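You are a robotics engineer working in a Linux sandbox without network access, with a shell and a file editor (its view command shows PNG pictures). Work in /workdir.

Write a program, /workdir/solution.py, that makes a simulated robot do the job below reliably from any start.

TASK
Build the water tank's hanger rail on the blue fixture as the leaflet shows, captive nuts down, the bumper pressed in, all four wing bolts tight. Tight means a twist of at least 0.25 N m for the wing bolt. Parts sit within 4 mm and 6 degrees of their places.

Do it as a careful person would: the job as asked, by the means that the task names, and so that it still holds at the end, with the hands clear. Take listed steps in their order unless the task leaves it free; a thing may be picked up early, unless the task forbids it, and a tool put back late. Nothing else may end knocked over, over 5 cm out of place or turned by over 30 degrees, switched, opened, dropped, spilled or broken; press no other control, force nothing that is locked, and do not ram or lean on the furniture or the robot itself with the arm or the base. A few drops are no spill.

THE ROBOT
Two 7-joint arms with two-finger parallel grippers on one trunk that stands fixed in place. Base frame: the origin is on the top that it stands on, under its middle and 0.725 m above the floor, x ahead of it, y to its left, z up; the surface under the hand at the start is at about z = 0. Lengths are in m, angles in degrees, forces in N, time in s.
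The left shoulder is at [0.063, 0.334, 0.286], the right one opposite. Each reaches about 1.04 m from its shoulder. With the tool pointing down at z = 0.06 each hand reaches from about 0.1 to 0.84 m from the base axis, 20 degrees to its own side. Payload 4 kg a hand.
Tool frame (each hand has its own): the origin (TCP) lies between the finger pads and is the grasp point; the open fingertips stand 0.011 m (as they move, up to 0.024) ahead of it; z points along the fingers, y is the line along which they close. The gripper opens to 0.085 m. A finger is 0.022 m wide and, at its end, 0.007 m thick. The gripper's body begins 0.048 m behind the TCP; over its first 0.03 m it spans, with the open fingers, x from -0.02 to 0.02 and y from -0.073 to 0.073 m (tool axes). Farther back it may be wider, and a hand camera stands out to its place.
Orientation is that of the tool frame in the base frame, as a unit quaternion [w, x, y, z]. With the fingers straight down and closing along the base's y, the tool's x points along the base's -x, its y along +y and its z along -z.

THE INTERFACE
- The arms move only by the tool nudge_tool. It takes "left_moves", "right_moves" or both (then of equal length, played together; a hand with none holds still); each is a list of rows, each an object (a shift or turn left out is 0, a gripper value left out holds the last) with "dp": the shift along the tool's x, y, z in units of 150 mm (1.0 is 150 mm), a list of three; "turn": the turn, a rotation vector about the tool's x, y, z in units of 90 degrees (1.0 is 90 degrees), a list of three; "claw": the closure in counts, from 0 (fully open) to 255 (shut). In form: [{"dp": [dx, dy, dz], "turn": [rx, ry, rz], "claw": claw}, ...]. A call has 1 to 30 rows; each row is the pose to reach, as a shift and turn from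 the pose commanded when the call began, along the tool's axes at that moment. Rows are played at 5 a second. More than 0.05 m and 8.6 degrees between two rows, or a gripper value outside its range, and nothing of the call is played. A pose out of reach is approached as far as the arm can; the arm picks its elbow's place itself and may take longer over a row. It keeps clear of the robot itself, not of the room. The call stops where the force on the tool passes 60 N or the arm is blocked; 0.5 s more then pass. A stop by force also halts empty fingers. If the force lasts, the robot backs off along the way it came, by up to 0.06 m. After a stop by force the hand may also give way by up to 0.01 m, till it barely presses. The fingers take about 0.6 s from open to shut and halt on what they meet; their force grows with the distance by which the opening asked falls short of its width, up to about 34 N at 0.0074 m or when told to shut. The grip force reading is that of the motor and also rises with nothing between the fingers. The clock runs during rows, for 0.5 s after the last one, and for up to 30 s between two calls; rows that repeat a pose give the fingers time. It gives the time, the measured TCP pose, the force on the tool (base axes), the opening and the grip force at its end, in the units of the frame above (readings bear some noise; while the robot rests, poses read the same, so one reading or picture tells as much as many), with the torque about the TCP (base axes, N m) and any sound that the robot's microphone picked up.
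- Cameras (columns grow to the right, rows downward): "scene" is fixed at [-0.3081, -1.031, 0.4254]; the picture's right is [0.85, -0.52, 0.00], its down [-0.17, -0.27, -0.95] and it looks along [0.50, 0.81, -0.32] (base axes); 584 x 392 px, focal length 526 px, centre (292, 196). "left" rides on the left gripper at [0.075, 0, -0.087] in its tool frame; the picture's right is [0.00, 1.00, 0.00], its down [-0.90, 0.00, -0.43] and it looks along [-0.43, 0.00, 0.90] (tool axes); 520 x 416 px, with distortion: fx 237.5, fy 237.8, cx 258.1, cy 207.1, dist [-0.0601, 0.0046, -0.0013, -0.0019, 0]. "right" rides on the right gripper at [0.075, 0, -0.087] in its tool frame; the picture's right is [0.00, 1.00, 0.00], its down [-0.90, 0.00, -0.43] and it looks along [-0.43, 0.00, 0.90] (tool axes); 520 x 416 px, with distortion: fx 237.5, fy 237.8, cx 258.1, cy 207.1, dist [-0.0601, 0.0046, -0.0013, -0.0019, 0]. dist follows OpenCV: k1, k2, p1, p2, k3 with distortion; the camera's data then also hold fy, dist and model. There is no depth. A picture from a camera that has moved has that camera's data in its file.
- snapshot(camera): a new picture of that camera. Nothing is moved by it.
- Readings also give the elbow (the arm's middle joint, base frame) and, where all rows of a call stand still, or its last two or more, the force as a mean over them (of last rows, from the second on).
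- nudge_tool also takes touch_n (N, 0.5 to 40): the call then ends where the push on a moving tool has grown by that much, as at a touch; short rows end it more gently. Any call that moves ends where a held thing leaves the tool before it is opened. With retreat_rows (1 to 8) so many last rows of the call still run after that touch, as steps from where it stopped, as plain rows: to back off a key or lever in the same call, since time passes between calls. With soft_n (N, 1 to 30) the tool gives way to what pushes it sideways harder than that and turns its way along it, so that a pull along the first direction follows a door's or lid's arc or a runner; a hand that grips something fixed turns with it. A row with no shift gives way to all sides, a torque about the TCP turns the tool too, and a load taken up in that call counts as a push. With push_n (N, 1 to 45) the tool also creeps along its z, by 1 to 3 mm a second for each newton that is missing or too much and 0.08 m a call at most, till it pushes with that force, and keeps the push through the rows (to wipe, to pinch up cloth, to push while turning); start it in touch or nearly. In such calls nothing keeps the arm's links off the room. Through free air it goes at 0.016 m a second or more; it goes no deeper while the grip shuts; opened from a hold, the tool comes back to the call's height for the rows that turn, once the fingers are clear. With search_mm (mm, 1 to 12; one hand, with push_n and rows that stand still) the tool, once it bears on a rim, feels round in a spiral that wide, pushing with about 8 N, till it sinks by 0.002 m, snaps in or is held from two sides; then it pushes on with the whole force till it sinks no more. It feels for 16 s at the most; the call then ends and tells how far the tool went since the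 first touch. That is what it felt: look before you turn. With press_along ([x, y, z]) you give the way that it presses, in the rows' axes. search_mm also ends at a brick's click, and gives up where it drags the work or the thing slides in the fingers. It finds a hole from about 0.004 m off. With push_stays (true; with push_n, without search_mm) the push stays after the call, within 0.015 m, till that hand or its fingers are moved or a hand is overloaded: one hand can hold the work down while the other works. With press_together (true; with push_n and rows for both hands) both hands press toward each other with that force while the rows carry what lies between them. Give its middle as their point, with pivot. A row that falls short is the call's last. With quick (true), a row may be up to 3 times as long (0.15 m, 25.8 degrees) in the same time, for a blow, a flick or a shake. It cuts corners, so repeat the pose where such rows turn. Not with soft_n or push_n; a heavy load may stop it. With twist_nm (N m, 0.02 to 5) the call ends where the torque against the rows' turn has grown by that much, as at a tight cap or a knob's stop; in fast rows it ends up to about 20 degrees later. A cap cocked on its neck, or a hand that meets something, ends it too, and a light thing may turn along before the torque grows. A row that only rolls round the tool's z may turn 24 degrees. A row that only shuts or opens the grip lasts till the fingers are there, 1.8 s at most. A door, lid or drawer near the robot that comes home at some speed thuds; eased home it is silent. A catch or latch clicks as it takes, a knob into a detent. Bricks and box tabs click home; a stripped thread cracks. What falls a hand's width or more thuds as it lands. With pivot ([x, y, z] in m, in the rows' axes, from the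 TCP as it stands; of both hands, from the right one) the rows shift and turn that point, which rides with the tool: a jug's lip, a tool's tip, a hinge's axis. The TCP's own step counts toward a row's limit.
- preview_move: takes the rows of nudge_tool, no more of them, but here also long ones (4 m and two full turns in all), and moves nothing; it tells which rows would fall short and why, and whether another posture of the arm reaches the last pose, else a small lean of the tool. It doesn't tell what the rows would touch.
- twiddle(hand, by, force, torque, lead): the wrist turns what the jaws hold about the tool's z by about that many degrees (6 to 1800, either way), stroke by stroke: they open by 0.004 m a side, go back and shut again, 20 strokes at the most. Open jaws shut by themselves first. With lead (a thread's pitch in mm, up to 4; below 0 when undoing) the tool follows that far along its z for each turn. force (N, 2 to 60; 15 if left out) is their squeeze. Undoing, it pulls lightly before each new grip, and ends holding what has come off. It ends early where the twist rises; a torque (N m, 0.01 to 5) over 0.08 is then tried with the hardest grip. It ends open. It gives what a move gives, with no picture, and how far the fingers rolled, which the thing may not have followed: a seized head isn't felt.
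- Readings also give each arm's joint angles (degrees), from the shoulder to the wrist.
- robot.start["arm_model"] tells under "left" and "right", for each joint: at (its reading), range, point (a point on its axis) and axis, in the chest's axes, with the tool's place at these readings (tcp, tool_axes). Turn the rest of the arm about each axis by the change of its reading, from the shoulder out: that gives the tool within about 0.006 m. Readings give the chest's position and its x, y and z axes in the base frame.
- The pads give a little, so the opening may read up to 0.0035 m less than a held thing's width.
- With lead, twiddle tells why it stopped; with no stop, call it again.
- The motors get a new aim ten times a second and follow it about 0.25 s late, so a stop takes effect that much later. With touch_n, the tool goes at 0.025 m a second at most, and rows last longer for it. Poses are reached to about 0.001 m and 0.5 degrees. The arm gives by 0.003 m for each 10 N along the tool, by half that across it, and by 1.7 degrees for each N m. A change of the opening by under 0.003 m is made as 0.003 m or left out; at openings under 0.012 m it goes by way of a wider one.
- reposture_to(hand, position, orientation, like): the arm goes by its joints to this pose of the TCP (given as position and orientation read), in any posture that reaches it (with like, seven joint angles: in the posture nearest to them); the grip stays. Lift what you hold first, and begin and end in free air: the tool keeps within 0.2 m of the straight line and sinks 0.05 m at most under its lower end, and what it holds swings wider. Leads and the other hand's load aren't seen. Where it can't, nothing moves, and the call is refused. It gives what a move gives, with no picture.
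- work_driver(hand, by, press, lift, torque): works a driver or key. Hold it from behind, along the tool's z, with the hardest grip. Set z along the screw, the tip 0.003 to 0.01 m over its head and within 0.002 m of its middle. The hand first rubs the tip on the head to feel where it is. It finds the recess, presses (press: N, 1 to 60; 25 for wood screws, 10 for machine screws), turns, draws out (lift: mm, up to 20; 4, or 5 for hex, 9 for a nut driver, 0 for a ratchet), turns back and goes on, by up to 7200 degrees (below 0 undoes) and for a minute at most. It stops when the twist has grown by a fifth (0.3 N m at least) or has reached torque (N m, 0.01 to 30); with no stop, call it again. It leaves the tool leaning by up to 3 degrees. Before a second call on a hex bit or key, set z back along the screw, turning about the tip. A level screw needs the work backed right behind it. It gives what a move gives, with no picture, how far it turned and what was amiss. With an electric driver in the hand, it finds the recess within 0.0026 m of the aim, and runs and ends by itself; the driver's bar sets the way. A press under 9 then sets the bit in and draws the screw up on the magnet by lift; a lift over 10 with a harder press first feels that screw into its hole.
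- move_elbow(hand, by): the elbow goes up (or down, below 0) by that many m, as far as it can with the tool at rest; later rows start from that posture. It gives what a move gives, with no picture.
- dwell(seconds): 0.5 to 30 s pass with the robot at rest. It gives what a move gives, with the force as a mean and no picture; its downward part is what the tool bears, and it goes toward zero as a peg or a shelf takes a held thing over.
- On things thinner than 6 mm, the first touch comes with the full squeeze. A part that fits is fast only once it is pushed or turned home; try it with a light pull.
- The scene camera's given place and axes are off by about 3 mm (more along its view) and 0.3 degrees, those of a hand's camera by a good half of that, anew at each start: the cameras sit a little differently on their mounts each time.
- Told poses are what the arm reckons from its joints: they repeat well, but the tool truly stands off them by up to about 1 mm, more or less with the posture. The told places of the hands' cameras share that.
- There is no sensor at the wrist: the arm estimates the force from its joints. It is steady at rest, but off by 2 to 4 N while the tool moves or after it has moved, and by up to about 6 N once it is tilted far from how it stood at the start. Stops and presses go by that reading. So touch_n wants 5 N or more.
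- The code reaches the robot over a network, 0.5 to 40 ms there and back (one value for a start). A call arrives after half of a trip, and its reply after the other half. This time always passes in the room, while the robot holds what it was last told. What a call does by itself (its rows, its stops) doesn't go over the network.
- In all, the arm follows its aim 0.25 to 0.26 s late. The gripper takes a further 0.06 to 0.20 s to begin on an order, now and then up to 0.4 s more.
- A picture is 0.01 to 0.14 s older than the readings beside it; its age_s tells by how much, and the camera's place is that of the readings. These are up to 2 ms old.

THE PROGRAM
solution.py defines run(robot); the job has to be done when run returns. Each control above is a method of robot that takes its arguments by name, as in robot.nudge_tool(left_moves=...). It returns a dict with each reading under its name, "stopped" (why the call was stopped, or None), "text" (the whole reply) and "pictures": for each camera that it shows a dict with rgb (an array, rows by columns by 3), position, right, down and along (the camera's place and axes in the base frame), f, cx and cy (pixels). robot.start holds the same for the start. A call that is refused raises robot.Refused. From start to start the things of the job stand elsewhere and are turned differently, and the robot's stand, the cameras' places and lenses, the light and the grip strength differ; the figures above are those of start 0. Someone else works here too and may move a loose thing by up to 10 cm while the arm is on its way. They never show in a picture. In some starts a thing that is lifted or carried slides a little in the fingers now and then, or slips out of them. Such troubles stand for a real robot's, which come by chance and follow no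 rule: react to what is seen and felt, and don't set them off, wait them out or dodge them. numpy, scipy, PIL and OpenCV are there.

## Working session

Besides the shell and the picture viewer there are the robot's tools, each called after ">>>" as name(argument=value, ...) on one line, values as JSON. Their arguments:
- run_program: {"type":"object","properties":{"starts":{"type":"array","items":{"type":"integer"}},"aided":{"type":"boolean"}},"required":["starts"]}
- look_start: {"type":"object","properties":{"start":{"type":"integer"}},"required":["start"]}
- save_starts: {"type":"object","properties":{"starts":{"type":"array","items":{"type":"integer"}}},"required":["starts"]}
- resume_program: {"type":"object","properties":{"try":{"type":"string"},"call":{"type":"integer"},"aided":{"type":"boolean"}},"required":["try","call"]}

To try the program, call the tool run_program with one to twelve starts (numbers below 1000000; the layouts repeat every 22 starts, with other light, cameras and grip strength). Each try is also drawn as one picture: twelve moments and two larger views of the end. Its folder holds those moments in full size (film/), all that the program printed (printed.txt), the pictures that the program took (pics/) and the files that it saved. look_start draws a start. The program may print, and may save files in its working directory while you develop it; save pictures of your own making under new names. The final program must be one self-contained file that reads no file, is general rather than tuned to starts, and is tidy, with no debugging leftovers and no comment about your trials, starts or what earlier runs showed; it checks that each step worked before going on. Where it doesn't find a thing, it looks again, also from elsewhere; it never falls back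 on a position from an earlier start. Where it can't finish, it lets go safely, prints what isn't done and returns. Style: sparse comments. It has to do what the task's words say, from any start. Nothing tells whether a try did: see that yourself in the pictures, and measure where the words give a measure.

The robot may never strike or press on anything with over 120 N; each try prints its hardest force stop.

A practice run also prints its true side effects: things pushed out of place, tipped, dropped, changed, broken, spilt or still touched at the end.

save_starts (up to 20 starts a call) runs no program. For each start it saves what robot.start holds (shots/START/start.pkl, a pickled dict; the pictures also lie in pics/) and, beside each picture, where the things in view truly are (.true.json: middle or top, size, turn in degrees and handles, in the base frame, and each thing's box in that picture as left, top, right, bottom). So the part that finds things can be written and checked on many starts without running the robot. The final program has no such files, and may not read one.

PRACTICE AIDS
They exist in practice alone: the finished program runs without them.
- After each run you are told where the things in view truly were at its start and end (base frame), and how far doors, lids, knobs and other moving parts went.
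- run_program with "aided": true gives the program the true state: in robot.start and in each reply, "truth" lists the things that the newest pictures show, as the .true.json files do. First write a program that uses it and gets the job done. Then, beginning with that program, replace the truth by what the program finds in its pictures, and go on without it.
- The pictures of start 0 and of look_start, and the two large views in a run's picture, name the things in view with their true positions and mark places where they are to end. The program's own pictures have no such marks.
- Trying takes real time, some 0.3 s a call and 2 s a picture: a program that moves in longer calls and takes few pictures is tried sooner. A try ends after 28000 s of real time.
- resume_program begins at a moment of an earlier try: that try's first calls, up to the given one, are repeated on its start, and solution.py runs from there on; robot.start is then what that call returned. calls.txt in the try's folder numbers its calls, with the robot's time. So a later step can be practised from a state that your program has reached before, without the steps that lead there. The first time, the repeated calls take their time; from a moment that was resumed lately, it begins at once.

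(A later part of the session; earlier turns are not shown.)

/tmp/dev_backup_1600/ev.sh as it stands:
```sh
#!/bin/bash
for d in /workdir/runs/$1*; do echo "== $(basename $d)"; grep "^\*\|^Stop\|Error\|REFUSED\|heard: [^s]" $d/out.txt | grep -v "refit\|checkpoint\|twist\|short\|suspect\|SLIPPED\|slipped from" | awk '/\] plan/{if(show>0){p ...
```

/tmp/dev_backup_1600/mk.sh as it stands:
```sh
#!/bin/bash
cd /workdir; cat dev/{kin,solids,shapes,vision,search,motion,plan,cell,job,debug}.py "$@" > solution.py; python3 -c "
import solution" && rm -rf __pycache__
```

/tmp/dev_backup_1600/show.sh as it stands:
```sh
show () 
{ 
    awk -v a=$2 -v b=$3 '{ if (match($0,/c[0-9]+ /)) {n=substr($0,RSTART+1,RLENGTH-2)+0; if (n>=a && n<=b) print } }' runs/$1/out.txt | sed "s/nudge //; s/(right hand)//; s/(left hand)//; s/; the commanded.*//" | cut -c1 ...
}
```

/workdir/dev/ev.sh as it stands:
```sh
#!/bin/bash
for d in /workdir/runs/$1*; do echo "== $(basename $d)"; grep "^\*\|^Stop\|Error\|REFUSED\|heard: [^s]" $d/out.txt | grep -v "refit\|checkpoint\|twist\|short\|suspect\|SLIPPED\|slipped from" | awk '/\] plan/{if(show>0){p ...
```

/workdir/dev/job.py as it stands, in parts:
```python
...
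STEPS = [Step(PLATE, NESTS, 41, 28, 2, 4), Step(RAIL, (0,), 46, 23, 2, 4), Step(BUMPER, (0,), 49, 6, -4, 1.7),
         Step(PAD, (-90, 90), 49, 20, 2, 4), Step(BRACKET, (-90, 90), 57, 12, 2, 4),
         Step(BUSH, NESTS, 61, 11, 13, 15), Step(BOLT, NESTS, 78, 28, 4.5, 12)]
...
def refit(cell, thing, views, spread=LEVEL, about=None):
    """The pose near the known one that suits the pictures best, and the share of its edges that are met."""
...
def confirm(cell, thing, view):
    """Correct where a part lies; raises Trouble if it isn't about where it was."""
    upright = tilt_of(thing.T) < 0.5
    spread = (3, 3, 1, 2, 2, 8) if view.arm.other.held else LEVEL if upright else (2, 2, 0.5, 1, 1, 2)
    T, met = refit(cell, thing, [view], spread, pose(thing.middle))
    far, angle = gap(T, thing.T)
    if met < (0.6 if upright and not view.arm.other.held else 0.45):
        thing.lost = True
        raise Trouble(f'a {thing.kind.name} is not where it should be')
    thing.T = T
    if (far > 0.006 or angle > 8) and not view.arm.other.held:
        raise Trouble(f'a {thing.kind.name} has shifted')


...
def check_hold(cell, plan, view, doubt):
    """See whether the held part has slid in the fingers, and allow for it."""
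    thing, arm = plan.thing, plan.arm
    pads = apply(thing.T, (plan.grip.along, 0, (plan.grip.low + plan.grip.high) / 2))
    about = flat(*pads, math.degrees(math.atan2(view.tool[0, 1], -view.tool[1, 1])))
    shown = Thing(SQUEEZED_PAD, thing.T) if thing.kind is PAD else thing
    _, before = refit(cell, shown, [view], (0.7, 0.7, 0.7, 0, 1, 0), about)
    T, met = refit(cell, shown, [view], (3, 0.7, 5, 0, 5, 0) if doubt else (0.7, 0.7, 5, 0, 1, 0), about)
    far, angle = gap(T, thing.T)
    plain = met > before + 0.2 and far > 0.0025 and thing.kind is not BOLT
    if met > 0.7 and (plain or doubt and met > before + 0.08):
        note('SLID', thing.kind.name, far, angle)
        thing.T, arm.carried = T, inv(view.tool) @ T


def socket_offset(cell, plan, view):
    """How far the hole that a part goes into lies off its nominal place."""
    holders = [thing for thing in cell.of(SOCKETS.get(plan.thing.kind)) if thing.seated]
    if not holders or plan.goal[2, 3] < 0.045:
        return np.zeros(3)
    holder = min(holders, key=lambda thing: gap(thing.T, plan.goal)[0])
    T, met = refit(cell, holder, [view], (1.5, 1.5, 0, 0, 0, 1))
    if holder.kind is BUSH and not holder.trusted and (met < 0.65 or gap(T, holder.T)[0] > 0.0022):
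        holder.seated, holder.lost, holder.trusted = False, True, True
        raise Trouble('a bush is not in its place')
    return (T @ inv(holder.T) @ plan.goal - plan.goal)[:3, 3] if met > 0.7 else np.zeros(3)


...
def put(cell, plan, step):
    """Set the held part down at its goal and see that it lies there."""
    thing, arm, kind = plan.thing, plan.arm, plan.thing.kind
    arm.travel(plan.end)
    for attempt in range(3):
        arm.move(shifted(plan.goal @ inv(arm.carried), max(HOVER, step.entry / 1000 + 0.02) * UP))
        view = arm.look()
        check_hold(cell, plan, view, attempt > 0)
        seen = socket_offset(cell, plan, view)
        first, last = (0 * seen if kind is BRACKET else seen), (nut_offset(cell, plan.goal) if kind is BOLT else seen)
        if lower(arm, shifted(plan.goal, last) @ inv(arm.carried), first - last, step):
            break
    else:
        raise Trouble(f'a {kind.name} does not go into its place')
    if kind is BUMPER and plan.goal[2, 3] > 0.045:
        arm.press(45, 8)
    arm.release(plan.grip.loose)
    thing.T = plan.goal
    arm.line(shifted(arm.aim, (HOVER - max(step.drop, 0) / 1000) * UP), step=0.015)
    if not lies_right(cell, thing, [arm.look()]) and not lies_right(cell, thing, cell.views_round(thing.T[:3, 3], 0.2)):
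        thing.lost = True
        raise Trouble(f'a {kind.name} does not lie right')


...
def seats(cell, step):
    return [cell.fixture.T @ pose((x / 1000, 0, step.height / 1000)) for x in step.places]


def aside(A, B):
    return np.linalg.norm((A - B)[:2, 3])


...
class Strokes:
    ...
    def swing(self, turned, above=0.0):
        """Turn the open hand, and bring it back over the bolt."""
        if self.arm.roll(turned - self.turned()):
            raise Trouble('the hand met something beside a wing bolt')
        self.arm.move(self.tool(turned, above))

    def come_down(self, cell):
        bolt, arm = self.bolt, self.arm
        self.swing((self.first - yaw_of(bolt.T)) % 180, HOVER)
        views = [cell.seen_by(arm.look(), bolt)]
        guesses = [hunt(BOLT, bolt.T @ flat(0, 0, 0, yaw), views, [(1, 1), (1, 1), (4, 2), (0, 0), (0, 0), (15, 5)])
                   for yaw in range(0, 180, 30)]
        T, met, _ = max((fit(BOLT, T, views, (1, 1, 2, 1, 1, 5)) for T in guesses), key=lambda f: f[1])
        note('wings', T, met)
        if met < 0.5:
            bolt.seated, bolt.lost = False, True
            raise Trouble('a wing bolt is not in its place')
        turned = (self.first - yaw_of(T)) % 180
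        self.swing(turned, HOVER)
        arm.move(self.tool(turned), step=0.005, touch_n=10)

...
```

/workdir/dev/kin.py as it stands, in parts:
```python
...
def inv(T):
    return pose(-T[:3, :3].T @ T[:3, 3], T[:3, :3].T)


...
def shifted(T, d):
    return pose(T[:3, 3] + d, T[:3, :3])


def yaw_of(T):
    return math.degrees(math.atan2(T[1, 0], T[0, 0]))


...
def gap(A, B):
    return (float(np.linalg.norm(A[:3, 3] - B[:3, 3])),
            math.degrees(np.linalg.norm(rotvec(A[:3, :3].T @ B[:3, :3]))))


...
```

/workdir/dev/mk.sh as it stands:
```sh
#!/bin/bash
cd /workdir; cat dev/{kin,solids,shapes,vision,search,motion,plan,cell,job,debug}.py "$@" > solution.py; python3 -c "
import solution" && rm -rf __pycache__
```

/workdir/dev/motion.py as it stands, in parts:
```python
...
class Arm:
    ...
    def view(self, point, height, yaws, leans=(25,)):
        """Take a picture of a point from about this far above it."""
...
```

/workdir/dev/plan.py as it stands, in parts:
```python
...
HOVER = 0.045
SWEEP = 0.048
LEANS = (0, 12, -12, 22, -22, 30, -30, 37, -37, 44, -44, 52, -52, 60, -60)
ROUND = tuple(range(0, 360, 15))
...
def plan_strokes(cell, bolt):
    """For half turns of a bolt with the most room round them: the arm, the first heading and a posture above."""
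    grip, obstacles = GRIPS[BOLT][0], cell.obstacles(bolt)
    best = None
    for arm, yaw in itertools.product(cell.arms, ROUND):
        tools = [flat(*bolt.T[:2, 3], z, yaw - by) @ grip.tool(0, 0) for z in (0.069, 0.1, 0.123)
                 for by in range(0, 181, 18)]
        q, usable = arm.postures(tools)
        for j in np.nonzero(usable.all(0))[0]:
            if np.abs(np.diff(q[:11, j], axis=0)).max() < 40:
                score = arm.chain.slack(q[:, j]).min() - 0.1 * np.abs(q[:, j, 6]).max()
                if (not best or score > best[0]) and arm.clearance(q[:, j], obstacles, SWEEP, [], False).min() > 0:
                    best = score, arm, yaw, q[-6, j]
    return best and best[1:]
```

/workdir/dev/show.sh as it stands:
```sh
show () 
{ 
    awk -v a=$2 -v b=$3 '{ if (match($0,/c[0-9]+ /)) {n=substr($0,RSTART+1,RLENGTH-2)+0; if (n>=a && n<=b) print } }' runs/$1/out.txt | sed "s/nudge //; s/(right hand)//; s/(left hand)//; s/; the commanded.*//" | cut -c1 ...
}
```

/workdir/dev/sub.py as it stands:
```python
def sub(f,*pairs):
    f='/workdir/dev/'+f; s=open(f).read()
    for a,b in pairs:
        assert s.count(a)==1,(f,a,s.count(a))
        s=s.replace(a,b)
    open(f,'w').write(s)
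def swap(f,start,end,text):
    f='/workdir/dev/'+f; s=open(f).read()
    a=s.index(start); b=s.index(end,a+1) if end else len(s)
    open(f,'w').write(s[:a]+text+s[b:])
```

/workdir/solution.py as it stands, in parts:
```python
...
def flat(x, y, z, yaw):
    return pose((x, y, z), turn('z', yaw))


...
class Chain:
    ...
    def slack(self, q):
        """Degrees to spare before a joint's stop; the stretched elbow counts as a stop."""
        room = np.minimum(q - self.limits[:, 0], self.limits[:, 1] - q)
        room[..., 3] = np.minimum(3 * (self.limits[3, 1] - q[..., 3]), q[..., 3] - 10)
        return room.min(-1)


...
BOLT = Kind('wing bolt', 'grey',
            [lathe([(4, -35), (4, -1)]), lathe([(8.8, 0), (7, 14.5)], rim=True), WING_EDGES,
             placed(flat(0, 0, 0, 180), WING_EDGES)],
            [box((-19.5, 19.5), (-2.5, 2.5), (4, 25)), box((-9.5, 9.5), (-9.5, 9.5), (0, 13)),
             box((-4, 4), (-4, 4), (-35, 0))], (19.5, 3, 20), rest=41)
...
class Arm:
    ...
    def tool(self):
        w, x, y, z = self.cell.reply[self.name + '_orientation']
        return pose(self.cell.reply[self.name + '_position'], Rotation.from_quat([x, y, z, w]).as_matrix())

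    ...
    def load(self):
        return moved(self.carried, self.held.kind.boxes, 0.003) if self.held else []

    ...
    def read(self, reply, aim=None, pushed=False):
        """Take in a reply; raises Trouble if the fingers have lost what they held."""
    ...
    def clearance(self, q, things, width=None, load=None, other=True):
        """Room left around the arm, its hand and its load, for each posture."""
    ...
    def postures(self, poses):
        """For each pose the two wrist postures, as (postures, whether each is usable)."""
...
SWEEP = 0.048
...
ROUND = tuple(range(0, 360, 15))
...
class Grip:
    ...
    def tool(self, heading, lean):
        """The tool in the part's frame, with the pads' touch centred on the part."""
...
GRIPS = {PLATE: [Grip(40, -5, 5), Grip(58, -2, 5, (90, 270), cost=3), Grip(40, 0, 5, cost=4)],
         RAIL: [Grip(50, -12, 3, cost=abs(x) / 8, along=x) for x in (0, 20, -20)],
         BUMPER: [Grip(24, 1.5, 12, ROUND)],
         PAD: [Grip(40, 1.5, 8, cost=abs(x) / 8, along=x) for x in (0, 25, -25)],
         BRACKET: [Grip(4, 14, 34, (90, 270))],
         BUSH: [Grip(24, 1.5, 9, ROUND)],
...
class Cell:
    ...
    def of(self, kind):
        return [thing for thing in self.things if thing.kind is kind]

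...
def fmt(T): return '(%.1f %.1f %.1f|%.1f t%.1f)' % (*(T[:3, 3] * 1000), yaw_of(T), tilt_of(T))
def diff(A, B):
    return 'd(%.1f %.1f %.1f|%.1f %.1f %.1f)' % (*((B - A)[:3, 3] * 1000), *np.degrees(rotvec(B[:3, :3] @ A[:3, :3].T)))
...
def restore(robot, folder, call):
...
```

```bash
cd /workdir; cat > dev/off.py <<'E'
"""offline planning harness: cell = at(run, call)"""
exec(open('/workdir/solution.py').read().split('\nRESUME=')[0].split("\n_put = put")[0])
class R:
    start = {}
    class Refused(Exception): pass
def at(run, call=-1):
    P = pickle.load(open(f'/workdir/runs/{run}/points.pkl','rb'))
    if call < 0: call = sorted(P)[call]
    r = R(); r.start = {}
    return restore(r, run, call)
print = _print
E
cat > /tmp/t.py <<'E'
exec(open('/workdir/dev/off.py').read())
cell=at('039_start101')
for bolt in cell.of(BOLT):
    print(fmt(bolt.T), bolt.finished)
    grip, obstacles = GRIPS[BOLT][0], cell.obstacles(bolt)
    for arm, yaw in itertools.product(cell.arms, ROUND):
        tools = [flat(*bolt.T[:2, 3], z, yaw - by) @ grip.tool(0, 0) for z in (0.069, 0.1, 0.123) for by in range(0, 181, 18)]
        q, usable = arm.postures(tools)
        for j in np.nonzero(usable.all(0))[0]:
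            c=arm.clearance(q[:, j], obstacles, SWEEP, [], False)
            if not bolt.finished: print('  ',arm.name,yaw,j,round(np.abs(np.diff(q[:11, j], axis=0)).max()),round(arm.chain.slack(q[:, j]).min()),np.round(c[:11]*1000).tolist(), np.round(c[11:].min()*1000))
E
python3 /tmp/t.py; cat dev/solids.py | sed -n 45,90p
```

```text
(210.1 -50.9 68.4|-105.3 t0.0) True
(210.6 -140.1 68.8|-53.5 t0.0) True
(210.8 -229.2 68.8|-65.7 t0.0) True
(210.2 -319.3 78.0|135.1 t0.0) False
   left 0 0 18 30 [4.0, 3.0, 5.0, 11.0, 12.0, 15.0, 7.0, -17.0, -33.0, -23.0, -22.0] -36.0
   left 15 0 18 30 [3.0, 4.0, 3.0, 6.0, 13.0, 13.0, 14.0, 3.0, -21.0, -33.0, -24.0] -36.0
   left 30 0 18 30 [4.0, 3.0, 3.0, 3.0, 6.0, 13.0, 14.0, 13.0, -0.0, -25.0, -32.0] -32.0
   left 45 0 18 30 [7.0, 3.0, 3.0, 3.0, 3.0, 7.0, 12.0, 15.0, 12.0, -4.0, -28.0] -28.0
   left 60 0 18 30 [15.0, 6.0, 3.0, 3.0, 3.0, 4.0, 8.0, 12.0, 15.0, 12.0, -8.0] -8.0
   left 75 0 18 23 [12.0, 13.0, 6.0, 3.0, 4.0, 3.0, 4.0, 9.0, 12.0, 16.0, 9.0] -2.0
   left 90 0 18 8 [15.0, 12.0, 11.0, 5.0, 3.0, 4.0, 3.0, 5.0, 11.0, 12.0, 15.0] -1.0
   left 300 0 18 12 [13.0, 14.0, 13.0, -0.0, -25.0, -32.0, -23.0, -24.0, -32.0, -22.0, 3.0] -36.0
   left 315 0 18 27 [7.0, 12.0, 15.0, 12.0, -4.0, -28.0, -30.0, -22.0, -24.0, -33.0, -18.0] -36.0
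   left 330 0 18 30 [4.0, 8.0, 12.0, 15.0, 12.0, -8.0, -30.0, -27.0, -22.0, -24.0, -32.0] -35.0
   left 345 0 18 30 [3.0, 4.0, 9.0, 12.0, 16.0, 9.0, -13.0, -32.0, -25.0, -22.0, -27.0] -35.0
    start = np.einsum('ma,mab->mb', eye - B[:, :3, 3], B[:, :3, :3])
    ray = np.einsum('na,mab->nmb', points - eye, B[:, :3, :3]) + 1e-9
    near, far = (-half - start) / ray, (half - start) / ray
    return np.minimum(near, far).max(2), np.maximum(near, far).min(2)


def tip_ahead(width):
    """How far the fingertips stand ahead of the TCP at this opening."""
    return math.sqrt(0.05715 ** 2 - (width / 2 - 0.0052) ** 2) - 0.0323


def finger_boxes(width):
    """Pad ends, pads, knuckles, links and palm in the tool frame."""
    w, t = 500 * width, 1000 * tip_ahead(width)
    spans = [(11, w, w + 7.5, t - 7, t), (11, w, w + 13.5, t - 38, t - 6),
             (15, w + 1, w + 32, -50, t - 37), (19.5, min(w, 8), w + 14, -60, t - 39)]
    out = [box((-x, x), (s * y0, s * y1), (z0, z1)) for x, y0, y1, z0, z1 in spans for s in (1, -1)]
    return out + [box((-20, 20), (-max(68, w + 32), max(68, w + 32)), (-100, -48))]


CAMERA = pose((0.075, 0, -0.087), turn('y', -25.5) @ turn('z', 90))
HAND_BODY = [(CAMERA @ pose((0, 0, -0.013)), np.array([0.016, 0.016, 0.012])),
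             box((36, 68), (-6, 6), (-128, -104)), box((30, 83), (-47, 47), (-166, -142)),
             box((-56, -28), (-16, 16), (-123, -82)), box((-32, 32), (-32, 32), (-150, -100))]
POLE = [box((-95, 78), (-28, 28), (70, 118)), box((-50, 50), (-50, 50), (0, 75)),
        (pose((-0.085, 0, 0.46), turn('y', -13.5)), np.array([0.022, 0.022, 0.37])),
        box((-230, -70), (-100, 100), (720, 980))]


def hand_boxes(width):
    """The hand with the room that each piece of it should be left."""
    fingers = finger_boxes(width)
    same = np.eye(4)
    return (moved(same, fingers[:2], 0.0004) + moved(same, fingers[2:4], 0.001)
            + moved(same, fingers[4:], 0.003) + moved(same, HAND_BODY, 0.006))


def link_balls(points, tool):
    """Balls along an arm: four for its column and shoulder, then the moving links."""
    foot, shoulder = points[:, 0] * [1, 1, 0], points[:, 0] * [1, 1, 0] + points[:, 1] * UP
    spec = [(foot, shoulder, (0.1, 0.32, 0.54, 0.76), 0.052), (shoulder, shoulder, (0,), 0.068),
            (points[:, 1], points[:, 3], (0.2, 0.35, 0.5, 0.65, 0.8), 0.054), (points[:, 3], points[:, 3], (0,), 0.068),
            (points[:, 3], points[:, 5], (0.2, 0.4, 0.6, 0.8), 0.048), (points[:, 5], points[:, 5], (0,), 0.056),
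            (points[:, 5], tool[:, :3, 3], (0.15, 0.3, 0.45, 0.57), 0.043)]
    centres = np.stack([a + t * (b - a) for a, b, ts, _ in spec for t in ts], 1)
    return centres, np.array([r for _, _, ts, r in spec for _ in ts])
```

```bash
cd /workdir; grep -H "twist .*(2[01][0-9]\.[0-9] -\?3[1-6]" runs/0[23]*/out.txt | cut -c1-150 | tail -12; sed -i 's/np.round(c\[11:\].min()\*1000)/np.round(c[11:22].min()*1000), np.round(c[22:]*1000).tolist()/' /tmp/t.py; python3 /tmp/t.py | grep "left 75\|left 90\|left 60"
```

```text
runs/027_start3/out.txt:* [c684 p81] twist 0.3600 (209.3 -320.6 107.5|-36.0 t179.8)
runs/027_start3/out.txt:* [c687 p81] twist 0.7500 (209.8 -320.6 107.3|-43.2 t179.9)
runs/032_start6/out.txt:* [c752 p33] twist 0.2600 (211.7 349.0 85.0|100.1 t179.8)
runs/032_start6/out.txt:* [c755 p33] twist 0.4700 (211.7 349.2 85.0|92.3 t179.8)
runs/032_start6/out.txt:* [c758 p33] twist 1.2100 (211.4 348.9 85.0|61.1 t179.7)
runs/034_start104/out.txt:* [c738 p93] twist 0.1900 (208.8 347.7 113.3|48.2 t179.4) (209.9 350.1 73.8|53.2 t0.0)
runs/034_start104/out.txt:* [c775 p94] twist 0.6400 (212.1 347.9 109.4|-66.5 t179.4) (209.9 350.1 71.0|-63.5 t0.0)
   left 60 0 18 30 [15.0, 6.0, 3.0, 3.0, 3.0, 4.0, 8.0, 12.0, 15.0, 12.0, -8.0] -8.0 [4.0, 11.0, 5.0, 8.0, 5.0, 8.0, 7.0, -2.0, 2.0, -2.0, -7.0]
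   left 75 0 18 23 [12.0, 13.0, 6.0, 3.0, 4.0, 3.0, 4.0, 9.0, 12.0, 16.0, 9.0] 6.0 [-2.0, 6.0, 9.0, 5.0, 9.0, 5.0, 10.0, 4.0, -2.0, 2.0, -2.0]
   left 90 0 18 8 [15.0, 12.0, 11.0, 5.0, 3.0, 4.0, 3.0, 5.0, 11.0, 12.0, 15.0] 6.0 [2.0, -1.0, 8.0, 7.0, 5.0, 8.0, 5.0, 12.0, 3.0, -1.0, 2.0]
```

```bash
cd /workdir; grep -H "refit bracket ([-0-9. ]* 10[0-9]\.[0-9]|" runs/03[346]*/out.txt | awk 'NR%2==1' | sed 's/runs\///; s/\/out.txt//' | cut -c1-170; grep -H "refit pad ([-0-9. ]* [45][0-9]\.[0-9]|" runs/03[36]*/out.txt | sed 's/runs\///; s/\/out.txt//' | cut -c1-170 | head -20
```

```text
033_start12:* [c311 p55] refit bracket (208.8 304.2 103.5|-90.3 t0.8) d(-1.2 -0.6 0.5|0.0 1.0 0.0) met 0.95 n121 truth-est[1.0 -0.1 -0.5 y0 t1]
033_start12:* [c329 p58] refit bracket (209.7 123.7 102.9|90.2 t0.2) d(-0.3 -0.3 0.1|-0.0 0.1 -0.0) met 0.96 n122 truth-est[1.2 0.3 0.1 y-0 t0]
033_start9:* [c269 p49] refit bracket (210.3 124.5 101.9|90.3 t0.3) d(-0.2 -0.7 -0.1|-0.0 0.1 0.0) met 0.98 n124 truth-est[-0.4 0.6 0.1 y-0 t0]
033_start9:* [c287 p52] refit bracket (209.7 304.4 102.0|90.3 t0.1) d(-0.1 -0.6 -0.4|0.0 -0.1 -0.0) met 0.96 n121 truth-est[0.4 0.6 -0.0 y-0 t0]
034_start102:* [c284 p50] refit bracket (210.1 304.3 101.0|-89.8 t0.2) d(-0.6 -0.5 -1.4|-0.0 0.0 0.0) met 0.63 n124 
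034_start102:* [c334 p60] refit bracket (209.4 124.4 101.1|89.9 t0.2) d(-0.4 -0.1 -0.1|0.0 0.1 -0.0) met 0.94 n126 
034_start103:* [c237 p42] refit bracket (210.0 -275.2 102.8|90.0 t0.3) d(-0.1 -0.1 0.5|0.0 -0.1 -0.0) met 0.99 n143 
034_start103:* [c257 p45] refit bracket (209.5 -95.6 102.2|90.1 t0.4) d(-0.0 -0.1 0.2|0.0 -0.4 -0.0) met 0.95 n123 
034_start104:* [c263 p48] refit bracket (207.8 305.9 101.8|-90.2 t0.4) d(-1.4 0.3 -0.8|0.0 0.3 -0.0) met 1.00 n123 
034_start104:* [c280 p51] refit bracket (209.0 125.4 101.6|89.9 t0.2) d(-0.5 0.4 -1.1|-0.0 -0.1 0.0) met 0.98 n120 
036_start101:* [c305 p59] refit bracket (208.3 -274.1 100.1|90.1 t0.2) d(-1.1 0.3 -1.5|-0.0 0.1 -0.0) met 0.89 n143 truth-est[1.7 0.1 1.9 y-0 t0]
036_start102:* [c292 p57] refit bracket (210.0 124.7 101.0|90.0 t0.0) d(0.2 -0.2 -0.7|0.0 -0.1 0.0) met 0.97 n126 truth-est[0.0 -0.7 2.0 y0 t0]
033_start12:* [c270 p49] refit pad (210.1 306.8 49.0|-90.0 t0.3) d(0.4 2.6 0.0|-0.3 0.0 0.1) met 0.98 n142 truth-est[-0.1 -0.8 -0.0 y0 t0]
033_start12:* [c294 p52] refit pad (210.2 125.0 48.8|-89.9 t0.3) d(0.9 0.8 -0.2|-0.3 -0.1 0.2) met 1.00 n130 truth-est[-0.2 -1.0 0.2 y-0 t0]
033_start12:* [c298 p53] refit pad (210.2 124.3 49.1|-89.9 t0.5) d(0.9 0.1 0.1|-0.5 -0.0 0.2) met 0.98 n134 truth-est[-0.2 -0.3 -0.1 y-0 t0]
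033_start12:* [c298 p53] refit pad (209.9 304.6 48.8|-90.2 t0.1) d(0.2 0.4 -0.2|0.0 -0.0 -0.1) met 0.97 n134 truth-est[-0.9 0.4 0.2 y0 t0]
033_start9:* [c190 p36] refit pad (209.5 305.6 50.4|-89.9 t0.2) d(-0.2 0.6 1.4|-0.1 -0.1 -0.1) met 0.98 n142 truth-est[0.6 -1.6 -1.4 y-0 t0]
033_start9:* [c213 p39] refit pad (210.4 125.7 50.1|90.3 t0.2) d(0.2 0.7 1.1|0.0 -0.2 0.2) met 0.99 n142 truth-est[-0.4 -1.7 -1.1 y-0 t0]
033_start9:* [c217 p40] refit pad (211.0 125.1 49.2|90.5 t0.3) d(0.7 0.1 0.2|-0.2 0.2 0.3) met 0.96 n129 truth-est[-1.0 -1.1 -0.2 y-0 t0]
033_start9:* [c217 p40] refit pad (209.2 304.9 49.1|-89.6 t0.2) d(-0.4 -0.1 0.1|0.2 0.1 0.2) met 0.97 n134 truth-est[0.8 -0.9 -0.1 y-0 t0]
036_start101:* [c260 p51] refit pad (209.5 -94.1 49.6|90.1 t0.5) d(-0.4 0.2 0.6|0.2 -0.5 0.0) met 0.97 n135 truth-est[0.5 -0.9 -0.6 y-0 t0]
036_start101:* [c279 p54] refit pad (209.6 -274.3 50.0|90.9 t0.3) d(-0.5 0.0 1.0|0.2 -0.2 0.9) met 0.98 n115 truth-est[0.4 -0.7 -1.0 y0 t0]
036_start101:* [c293 p57] refit pad (210.5 -273.6 48.8|91.0 t0.2) d(0.4 0.7 -0.2|0.2 -0.2 0.9) met 0.96 n365 truth-est[-0.5 -1.4 0.2 y0 t0]
036_start101:* [c293 p57] refit pad (210.5 -95.7 48.3|90.2 t0.9) d(0.6 -1.4 -0.7|-0.6 0.6 0.2) met 0.87 n348 truth-est[-0.6 0.6 0.7 y-0 t0]
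036_start102:* [c202 p40] refit pad (210.0 124.8 49.5|89.9 t0.2) d(0.1 -0.3 0.5|-0.2 -0.1 -0.1) met 0.98 n133 truth-est[0.0 -0.8 -0.5 y0 t0]
036_start102:* [c235 p45] refit pad (210.2 304.9 49.6|-89.7 t0.2) d(0.4 -0.2 0.6|-0.2 0.1 0.3) met 0.93 n142 truth-est[-0.2 -0.9 -0.6 y-0 t0]
036_start102:* [c246 p48] refit pad (210.2 303.6 51.1|-89.7 t0.3) d(0.3 -1.4 2.1|-0.3 -0.0 0.3) met 0.88 n360 truth-est[-0.2 0.4 -2.1 y-0 t0]
036_start102:* [c246 p48] refit pad (210.3 124.5 50.8|89.8 t0.7) d(0.4 -0.5 1.8|0.2 -0.7 -0.3) met 0.91 n360 truth-est[-0.3 -0.5 -1.8 y0 t0]
```

```bash
cd /workdir; python3 - <<'E'
exec(open('/workdir/dev/sub.py').read())
sub('job.py',('''    """See whether the held part has slid in the fingers, and allow for it."""''','''    """Allow for a held part having slid; returns the camera's error across the fingers, where it can't slide."""'''),
("    _, before = refit(cell, shown,","    near, before = refit(cell, shown,"),
("""    far, angle = gap(T, thing.T)
    plain =""","""    far, angle = gap(T, thing.T)
    error = view.tool[:3, 1] * ((near - thing.T)[:3, 3] @ view.tool[:3, 1]) * (before > 0.8)
    plain ="""),
("""        thing.T, arm.carried = T, inv(view.tool) @ T
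""","""        thing.T, arm.carried = T, inv(view.tool) @ T
    return error
"""),
("def socket_offset(cell, plan, view):","def socket_offset(cell, plan, view, error):"),
("[:3, 3] if met > 0.7 else np.zeros(3)","[:3, 3] - error if met > 0.7 else np.zeros(3)"),
("""        check_hold(cell, plan, view, attempt > 0)
        seen = socket_offset(cell, plan, view)
""","""        seen = socket_offset(cell, plan, view, check_hold(cell, plan, view, attempt > 0))
"""),
("self.swing((self.first - yaw_of(bolt.T)) % 180, HOVER)","self.swing((self.first - yaw_of(bolt.T)) % 180, OVER_WINGS)"),
("self.swing(turned, HOVER)","self.swing(turned, OVER_WINGS)"))
sub('plan.py',("SWEEP = 0.048\n","OVER_WINGS = 0.029\nSWEEP = 0.048\n"),
("for z in (0.069, 0.1, 0.123)","for z in (0.069, 0.078 + OVER_WINGS)"),
("SWEEP, [], False).min() > 0:","SWEEP, [], False).min() > -0.002:"))
E
dev/mk.sh; cat > /tmp/t.py <<'E'
exec(open('/workdir/dev/off.py').read())
for run in ('039_start101','036_start102'):
  cell=at(run)
  for T in seats(cell,STEPS[-1]):
    bolt=min(cell.of(BOLT),key=lambda b:aside(b.T,T)); bolt.T=T
    for dy in (0,-0.003,0.003):
        bolt.T=shifted(T,np.array([-abs(dy),dy,0])); p=plan_strokes(cell,bolt); print(fmt(bolt.T), p and (p[0].name,p[1]),end='; ')
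    print()
E
python3 /tmp/t.py
```

```text
(210.2 -319.3 78.0|90.1 t0.0) ('left', 75); (207.2 -322.3 78.0|90.1 t0.0) ('left', 75); (207.2 -316.3 78.0|90.1 t0.0) ('left', 75); 
(210.1 -229.3 78.0|90.1 t0.0) ('left', 75); (207.1 -232.3 78.0|90.1 t0.0) ('left', 90); (207.1 -226.3 78.0|90.1 t0.0) ('left', 75); 
(210.0 -139.3 78.0|90.1 t0.0) ('left', 15); (207.0 -142.3 78.0|90.1 t0.0) ('left', 15); (207.0 -136.3 78.0|90.1 t0.0) ('left', 15); 
(209.8 -49.3 78.0|90.1 t0.0) ('left', 15); (206.8 -52.3 78.0|90.1 t0.0) ('left', 15); (206.8 -46.3 78.0|90.1 t0.0) ('left', 15); 
(209.9 80.1 78.0|90.0 t0.0) ('right', 165); (206.9 77.1 78.0|90.0 t0.0) ('right', 165); (206.9 83.1 78.0|90.0 t0.0) ('right', 165); 
(209.9 170.1 78.0|90.0 t0.0) ('right', 165); (206.9 167.1 78.0|90.0 t0.0) ('right', 165); (206.9 173.1 78.0|90.0 t0.0) ('right', 165); 
(209.9 260.1 78.0|90.0 t0.0) ('right', 90); (206.9 257.1 78.0|90.0 t0.0) ('right', 90); (206.9 263.1 78.0|90.0 t0.0) ('right', 90); 
(209.8 350.1 78.0|90.0 t0.0) ('right', 120); (206.8 347.1 78.0|90.0 t0.0) ('right', 120); (206.8 353.1 78.0|90.0 t0.0) ('right', 120); 
```

>>> run_program(starts=[113,114], aided=true)

```text
start 113: the program ran to its end; ended at 1972 s after 922 calls; force stops 0; side effects: none; picture: runs/040_start113/film.png
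truly, at the start (base frame, m): welded anchor plate middle [0.112, 0.197, 0.021], turned -88.0 degrees; welded anchor plate middle [0.115, 0.107, 0.021], turned -88.0 degrees; welded anchor plate middle [0.192, 0.199, 0.021], turned -88.0 degrees; welded anchor plate middle [0.195, 0.109, 0.021], turned -88.0 degrees; channel rail middle [0.336, -0.203, 0.009], turned -93.0 degrees; rubber pad middle [0.32, 0.104, 0.004], turned -100.0 degrees; strap bracket middle [0.302, -0.463, 0.017], turned -66.0 degrees; rubber pad middle [0.43, 0.139, 0.004], turned -108.0 degrees; strap bracket middle [0.421, -0.477, 0.017], turned -85.0 degrees; flanged bush middle [0.113, -0.436, 0.03], turned -106.0 degrees; flanged bush middle [0.099, -0.488, 0.03], turned -106.0 degrees; flanged bush middle [0.084, -0.54, 0.03], turned -106.0 degrees; flanged bush middle [0.07, -0.592, 0.03], turned -106.0 degrees; wing bolt middle [0.173, -0.453, 0.036], turned -106.0 degrees; wing bolt middle [0.159, -0.505, 0.036], turned -106.0 degrees; wing bolt middle [0.144, -0.557, 0.036], turned -106.0 degrees
truly, at the end (base frame, m): channel rail middle [0.21, -0.185, 0.04], turned -90.0 degrees; rubber pad middle [0.21, -0.275, 0.053], turned -90.0 degrees; strap bracket middle [0.21, -0.095, 0.074], turned -90.0 degrees; rubber pad middle [0.21, -0.095, 0.053], turned -91.0 degrees; strap bracket middle [0.21, -0.275, 0.074], turned -90.0 degrees; flanged bush middle [0.21, -0.32, 0.06], turned -102.0 degrees; flanged bush middle [0.21, -0.23, 0.06], turned -46.0 degrees; flanged bush middle [0.21, -0.14, 0.06], turned -75.0 degrees; wing bolt middle [0.211, -0.229, 0.064], turned -72.0 degrees; wing bolt middle [0.21, -0.32, 0.064], turned -47.0 degrees; wing bolt middle [0.211, -0.14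, 0.064], turned -72.0 degrees; wing bolt middle [0.21, -0.05, 0.064], turned -100.0 degrees; rubber bumper middle [0.21, -0.185, 0.054], turned 79.0 degrees; parts board middle [0.121, -0.522, 0.015], turned -106.0 degrees; carton of tank straps middle [0.565, 0.225, 0.05], turned -92.0 degrees; parts board middle [0.154, 0.153, 0.012], turned -88.0 degrees
The hanger rail is built and its bolts are tight.

start 114: the program ran to its end; ended at 1847 s after 853 calls; force stops 0; side effects: none; picture: runs/040_start114/film.png
truly, at the start (base frame, m): welded anchor plate middle [0.143, 0.584, 0.021], turned -99.0 degrees; welded anchor plate middle [0.129, 0.495, 0.021], turned -99.0 degrees; welded anchor plate middle [0.222, 0.572, 0.021], turned -99.0 degrees; welded anchor plate middle [0.208, 0.483, 0.021], turned -99.0 degrees; channel rail middle [0.307, 0.249, 0.009], turned -86.0 degrees; rubber pad middle [0.319, 0.528, 0.004], turned -76.0 degrees; strap bracket middle [0.331, -0.067, 0.017], turned -73.0 degrees; rubber pad middle [0.416, 0.525, 0.004], turned -116.0 degrees; strap bracket middle [0.421, -0.109, 0.017], turned -82.0 degrees; flanged bush middle [0.175, -0.054, 0.03], turned -101.0 degrees; flanged bush middle [0.165, -0.107, 0.03], turned -101.0 degrees; flanged bush middle [0.155, -0.16, 0.03], turned -101.0 degrees; flanged bush middle [0.145, -0.213, 0.03], turned -101.0 degrees; wing bolt middle [0.236, -0.066, 0.036], turned -101.0 degrees; wing bolt middle [0.226, -0.119, 0.036], turned -101.0 degrees; wing bolt middle [0.216, -0.172, 0.036], turned -101.0 degrees
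truly, at the end (base frame, m): channel rail middle [0.21, 0.214, 0.04], turned -90.0 degrees; rubber pad middle [0.21, 0.305, 0.053], turned 89.0 degrees; strap bracket middle [0.21, 0.125, 0.074], turned -88.0 degrees; rubber pad middle [0.21, 0.125, 0.053], turned -88.0 degrees; strap bracket middle [0.21, 0.305, 0.074], turned -90.0 degrees; flanged bush middle [0.21, 0.26, 0.06], turned -135.0 degrees; flanged bush middle [0.211, 0.349, 0.06], turned 154.0 degrees; flanged bush middle [0.21, 0.079, 0.06], turned -73.0 degrees; flanged bush middle [0.209, 0.169, 0.06], turned -134.0 degrees; wing bolt middle [0.21, 0.26, 0.064], turned -164.0 degrees; wing bolt middle [0.209, 0.169, 0.064], turned -81.0 degrees; wing bolt middle [0.21, 0.349, 0.064], turned 110.0 degrees; wing bolt middle [0.209, 0.079, 0.064], turned -78.0 degrees; rubber bumper middle [0.21, 0.214, 0.054], turned -87.0 degrees; parts board middle [0.176, 0.533, 0.012], turned -99.0 degrees; parts board middle [0.336, -0.188, 0.008], turned -102.0 degrees
The hanger rail is built and its bolts are tight.
```

```bash
cd /workdir; dev/ev.sh 040; grep "searched\|twist \|wings" runs/040*/out.txt | cut -c18-150
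```

```text
== 040_start113
[c183 p35] searched -0.0006
  c185 t409 nudge r  p[210.6, -183.1, 75.6] f[1.0, -1.0, -4.0] m[0.0, 0.23, -0.07] w33.6 g0  heard: pop
[c205 p39] plan pad left lean -22 grip 40 from (429.5 138.6 0.0|71.9 t0.0) to (210.2 -94.7 49.0|90.1 t0.0)
[c287 p55] found bracket (302.5 -463.2 -0.3|113.5 t0.0) met 0.95 views 3 [-0.5 -0.8 0.3 y0 t0]
[c287 p55] plan bracket right lean -12 grip 4 from (302.5 -463.2 -0.3|113.5 t0.0) to (210.2 -94.7 57.0|90.1 t0.0)
[c336 p64] square left 0 0.0250
[c346 p65] square left 0 -0.0250
[c356 p66] plan bush right lean -30 grip 24 from (112.4 -435.4 30.0|74.5 t0.0) to (210.5 -319.7 61.0|90.1 t0.0)
[c488 p89] searched 0.0047
[c491 p90] plan wing bolt right lean 0 grip 4 from (128.9 -608.1 41.0|74.5 t0.0) to (210.1 -49.7 78.0|-104.9 t0.0)
[c521 p97] found wing bolt (130.4 -608.3 40.5|74.6 t0.0) met 0.65 views 3 [79.6 287.3 37.5 y-75 t0]
[c531 p100] found wing bolt (151.2 -805.0 26.7|-175.7 t153.7) met 0.33 views 3 [58.1 486.1 41.8 y-4 t0]
[c541 p103] found wing bolt (124.3 -611.3 38.0|23.0 t157.7) met 0.47 views 3 [84.3 289.0 30.3 y-23 t0]
[c541 p103] plan wing bolt right lean -12 grip 4 from (130.4 -608.3 40.5|74.6 t0.0) to (210.1 -49.7 78.0|135.1 t0.0)
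[c575 p110] wings (210.7 -140.3 73.4|165.3 t0.3) 0.6840
[c661 p111] wings (211.0 -229.8 77.9|165.9 t0.1) 0.7139
[c747 p112] wings (209.7 -51.1 78.5|-172.1 t0.1) 0.6486
[c758 p113] wings (209.4 -50.0 81.2|135.8 t0.4) 0.6216
[c842 p114] wings (210.5 -321.2 77.5|179.4 t0.7) 0.7503
== 040_start114
[c297 p58] square right 0 0.0250
[c310 p59] square right 0 0.0250
[c320 p60] plan bush left lean -12 grip 24 from (143.5 -213.2 30.0|79.4 t0.0) to (209.6 169.5 61.0|45.0 t0.0)
[c510 p91] wings (209.7 169.7 76.0|134.3 t0.1) 0.7547
[c594 p92] wings (208.4 259.8 74.1|44.2 t0.4) 0.8225
[c682 p93] wings (210.2 80.6 76.8|150.4 t0.6) 0.7440
[c764 p94] wings (211.3 350.2 77.7|-29.3 t0.1) 0.7319
/out.txt:* [c183 p35] searched -0.0006
/out.txt:* [c488 p89] searched 0.0047
/out.txt:* [c575 p110] wings (210.7 -140.3 73.4|165.3 t0.3) 0.6840
/out.txt:* [c651 p110] twist 0.3600 (211.1 -139.9 110.1|-66.1 t179.6) (210.5 -139.4 68.8|-63.4 t0.0)
/out.txt:* [c654 p110] twist 0.5800 (211.1 -139.9 110.0|-74.2 t179.7) (210.5 -139.4 68.8|-71.0 t0.0)
/out.txt:* [c661 p111] wings (211.0 -229.8 77.9|165.9 t0.1) 0.7139
/out.txt:* [c737 p111] twist 0.4100 (210.9 -229.2 109.4|-44.9 t179.7) (210.9 -229.3 68.9|-41.7 t0.0)
/out.txt:* [c740 p111] twist 0.7900 (211.1 -229.4 109.4|-84.9 t179.9) (210.9 -229.3 68.7|-80.1 t0.0)
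/out.txt:* [c747 p112] wings (209.7 -51.1 78.5|-172.1 t0.1) 0.6486
/out.txt:* [c758 p113] wings (209.4 -50.0 81.2|135.8 t0.4) 0.6216
/out.txt:* [c829 p113] twist 0.2000 (210.5 -50.1 109.9|-91.9 t179.7) (210.5 -49.8 68.8|-89.4 t0.0)
/out.txt:* [c832 p113] twist 0.3400 (210.3 -50.3 109.9|-99.2 t179.4) (210.5 -49.8 68.8|-96.3 t0.0)
/out.txt:* [c835 p113] twist 0.7400 (210.3 -50.2 109.9|-110.4 t179.6) (210.5 -49.8 68.8|-105.3 t0.0)
/out.txt:* [c842 p114] wings (210.5 -321.2 77.5|179.4 t0.7) 0.7503
/out.txt:* [c915 p114] twist 0.6200 (210.2 -319.8 109.9|-50.3 t179.7) (210.2 -319.8 68.8|-46.3 t0.0)
/out.txt:* [c510 p91] wings (209.7 169.7 76.0|134.3 t0.1) 0.7547
/out.txt:* [c583 p91] twist 0.3000 (209.4 168.6 109.6|103.2 t180.0) (209.3 169.0 68.9|106.1 t0.0)
/out.txt:* [c586 p91] twist 0.6400 (209.3 168.8 109.6|94.0 t180.0) (209.3 169.0 68.9|98.3 t0.0)
/out.txt:* [c594 p92] wings (208.4 259.8 74.1|44.2 t0.4) 0.8225
/out.txt:* [c671 p92] twist 0.3100 (208.6 259.2 109.8|32.2 t179.9) (209.3 258.9 69.0|35.7 t0.0)
/out.txt:* [c674 p92] twist 0.6200 (208.4 259.4 109.8|11.0 t179.7) (209.3 258.9 68.9|15.5 t0.0)
/out.txt:* [c682 p93] wings (210.2 80.6 76.8|150.4 t0.6) 0.7440
/out.txt:* [c756 p93] twist 0.7900 (209.0 79.3 110.0|99.0 t179.8) (209.1 79.4 68.8|102.7 t0.0)
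/out.txt:* [c764 p94] wings (211.3 350.2 77.7|-29.3 t0.1) 0.7319
/out.txt:* [c840 p94] twist 0.3500 (209.5 349.8 110.2|-52.5 t179.7) (209.3 349.5 68.9|-49.7 t0.0)
/out.txt:* [c846 p94] twist 0.9400 (209.4 349.7 109.4|87.6 t179.6) (209.3 349.5 68.8|92.1 t0.0)
```

```bash
cd /workdir; . dev/show.sh; show 040_start113 178 203 210; show 040_start113 744 760 210; grep -c "" runs/040_start113/out.txt; grep TROUBLE runs/040*/out.txt
```

```text
  c178 t391 repos r  p[212.8, -182.8, 166.6] f[2.0, -1.0, -4.0] m[0.0, 0.51, -0.02] w22.9 g36  
  c179 t392 r  p[212.6, -183.4, 121.8] f[2.0, -3.0, 1.0] m[0.23, 0.25, -0.02] w22.9 g36  
* [c180 p35] refit bumper (210.4 -184.7 94.4|179.9 t0.0) d(0.1 0.1 0.2|-0.0 0.1 0.0) met 1.00 n17 
* [c180 p35] refit bumper (210.5 -184.6 94.6|179.9 t0.0) d(0.3 0.1 0.4|-0.0 0.1 0.0) met 1.00 n17 
* [c180 p35] refit rail (209.9 -185.1 46.0|89.9 t0.0) d(-0.4 -0.4 0.0|0.0 0.0 -0.2) met 0.78 n286 truth-est[0.1 0.1 0.0 y0 t0]
  c181 t395 r {'touch_n': 10} p[212.5, -183.8, 86.8] f[1.0, -1.0, -2.0] m[0.01, 0.32, 0.05] w24.1 g36  
  c182 t396 r {'touch_n': 8} p[212.2, -183.8, 80.9] f[1.0, -3.0, 1.0] m[0.36, 0.15, -0.02] w24.1 g36 STOP stopped in row 6 : the force on the tool changed by as much as was asked 
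* [c182 p35] short 0.0043
  c183 t405 r {'push_n': 10, 'search_mm': 4} p[210.1, -183.5, 76.0] f[1.0, -4.0, -7.0] m[0.05, 0.11, -0.01] w24.1 g36 STOP stopped in row 3 : it sank and bears again, or is held from two sides the right tool we
* [c183 p35] searched -0.0006
  c184 t407 r {'push_n': 45} p[210.0, -183.6, 74.5] f[1.0, -8.0, 44.0] m[0.17, 0.36, -0.04] w24.1 g36  
  c185 t409 r  p[210.6, -183.1, 75.6] f[1.0, -1.0, -4.0] m[0.0, 0.23, -0.07] w33.6 g0  heard: pop
  c186 t410 r  p[210.3, -182.6, 104.0] f[2.0, -1.0, -3.0] m[0.01, 0.35, -0.03] w33.6 g0  
* [c187 p36] refit bumper (209.3 -184.2 49.6|-179.9 t2.3) d(-1.0 0.6 0.6|-1.0 2.1 0.0) met 1.00 n33 
  c188 t411 r  p[210.1, -182.6, 142.9] f[1.0, -1.0, -2.0] m[-0.01, 0.17, -0.1] w33.6 g0  
  c189 t412 r  p[210.1, -183.1, 143.0] f[2.0, -2.0, -1.0] m[0.12, 0.27, 0.04] w84.7 g0  
  c190 t420 repos r  p[171.2, -184.9, 175.1] f[1.0, -1.0, -3.0] m[-0.1, 0.11, 0.1] w84.7 g0  
  c193 t427 repos r  p[229.7, -150.4, 175.4] f[2.0, -2.0, -2.0] m[0.05, 0.29, -0.13] w84.7 g0  
  c196 t433 repos r  p[230.0, -219.0, 175.8] f[0.0, 0.0, -2.0] m[-0.01, 0.03, 0.06] w84.7 g0  
* [c198 p39] refit bumper (209.7 -183.6 50.0|-179.9 t0.9) d(-0.6 1.2 1.0|0.7 0.6 -0.0) met 1.00 n102 
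  c199 t439 repos r  p[162.2, -612.2, 305.5] f[2.0, -1.0, -2.0] m[0.0, 0.15, 0.05] w84.7 g0  
  c200 t440 l  p[355.3, 278.1, 305.5] f[0.0, 0.0, 1.0] m[0.05, 0.09, -0.33] w0.0 g27  
  c201 t444 repos l  p[210.2, -185.1, 180.1] f[-0.0, 0.0, 1.0] m[0.15, 0.04, -0.08] w0.0 g26  
  c202 t445 l  p[210.3, -184.4, 95.5] f[-1.0, 0.0, -1.0] m[0.16, 0.06, -0.03] w0.0 g27  
  c203 t447 l {'touch_n': 8} p[210.8, -185.7, 89.4] f[-1.0, 0.0, 2.0] m[0.14, -0.24, -0.03] w0.0 g26 STOP stopped in row 7 : the force on the tool changed by as much as was asked 
  c744 t1565 repos l  p[210.5, -49.3, 147.7] f[-1.0, -0.0, 0.0] m[0.11, -0.21, -0.14] w20.0 g0  
  c745 t1566 l  p[210.4, -49.6, 147.0] f[-1.0, 1.0, 1.0] m[-0.11, -0.03, -0.11] w20.0 g0  
  c746 t1567 l  p[210.4, -49.7, 147.1] f[-1.0, 1.0, 1.0] m[-0.09, -0.02, -0.11] w20.0 g0  
* [c747 p112] wings (209.7 -51.1 78.5|-172.1 t0.1) 0.6486
  c748 t1569 l  p[210.4, -49.2, 147.4] f[-1.0, 0.0, -0.0] m[0.19, -0.19, -0.16] w20.0 g0  
  c749 t1570 l  p[210.4, -49.1, 147.6] f[-1.0, 0.0, -0.0] m[0.19, -0.18, -0.16] w20.0 g0  
  c750 t1572 l {'touch_n': 10} p[211.1, -49.9, 126.9] f[-1.0, 1.0, 1.0] m[0.18, 0.0, 0.09] w20.0 g0 STOP stopped in row 7 : the force on the tool changed by as much as was asked 
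  c751 t1573 l  p[211.1, -49.9, 126.9] f[-1.0, 0.0, -0.0] m[0.15, -0.01, 0.11] w29.9 g0  
  c752 t1574 l  p[210.6, -49.7, 141.2] f[-2.0, 1.0, -1.0] m[0.09, 0.0, -0.19] w29.9 g0  
* [c752 p112] TROUBLE the left hand fell short: stopped in row 7 : the force on the tool changed by as much as was asked
  c753 t1575 l  p[210.7, -49.8, 141.0] f[-2.0, 1.0, -1.0] m[0.1, 0.0, -0.22] w20.0 g0  
  c754 t1577 repos l  p[206.0, -22.6, 158.8] f[-1.0, 1.0, -2.0] m[-0.06, -0.03, -0.06] w20.0 g0  
  c755 t1579 repos l  p[210.7, -49.7, 147.3] f[-0.0, 1.0, -0.0] m[-0.24, -0.02, -0.25] w20.0 g0  
  c756 t1580 l  p[210.7, -49.8, 147.2] f[-1.0, 1.0, -0.0] m[0.03, -0.22, 0.0] w20.0 g0  
  c757 t1581 l  p[210.8, -49.8, 147.3] f[-1.0, 2.0, -0.0] m[0.06, -0.21, 0.02] w20.0 g0  
* [c758 p113] wings (209.4 -50.0 81.2|135.8 t0.4) 0.6216
  c759 t1582 l  p[210.8, -49.8, 147.2] f[-1.0, 1.0, -1.0] m[0.18, 0.18, 0.0] w20.0 g0  
  c760 t1583 l  p[210.8, -49.8, 147.3] f[-1.0, 1.0, -1.0] m[0.18, 0.19, 0.0] w20.0 g0  
959
runs/040_start113/out.txt:* [c266 p49] TROUBLE a bracket slipped from the fingers
runs/040_start113/out.txt:* [c501 p91] TROUBLE a wing bolt slipped from the fingers
runs/040_start113/out.txt:* [c752 p112] TROUBLE the left hand fell short: stopped in row 7 (left hand): the force on the tool changed by as much as was asked; the commanded pose now lies on the row's line, as far along as the tool got
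```

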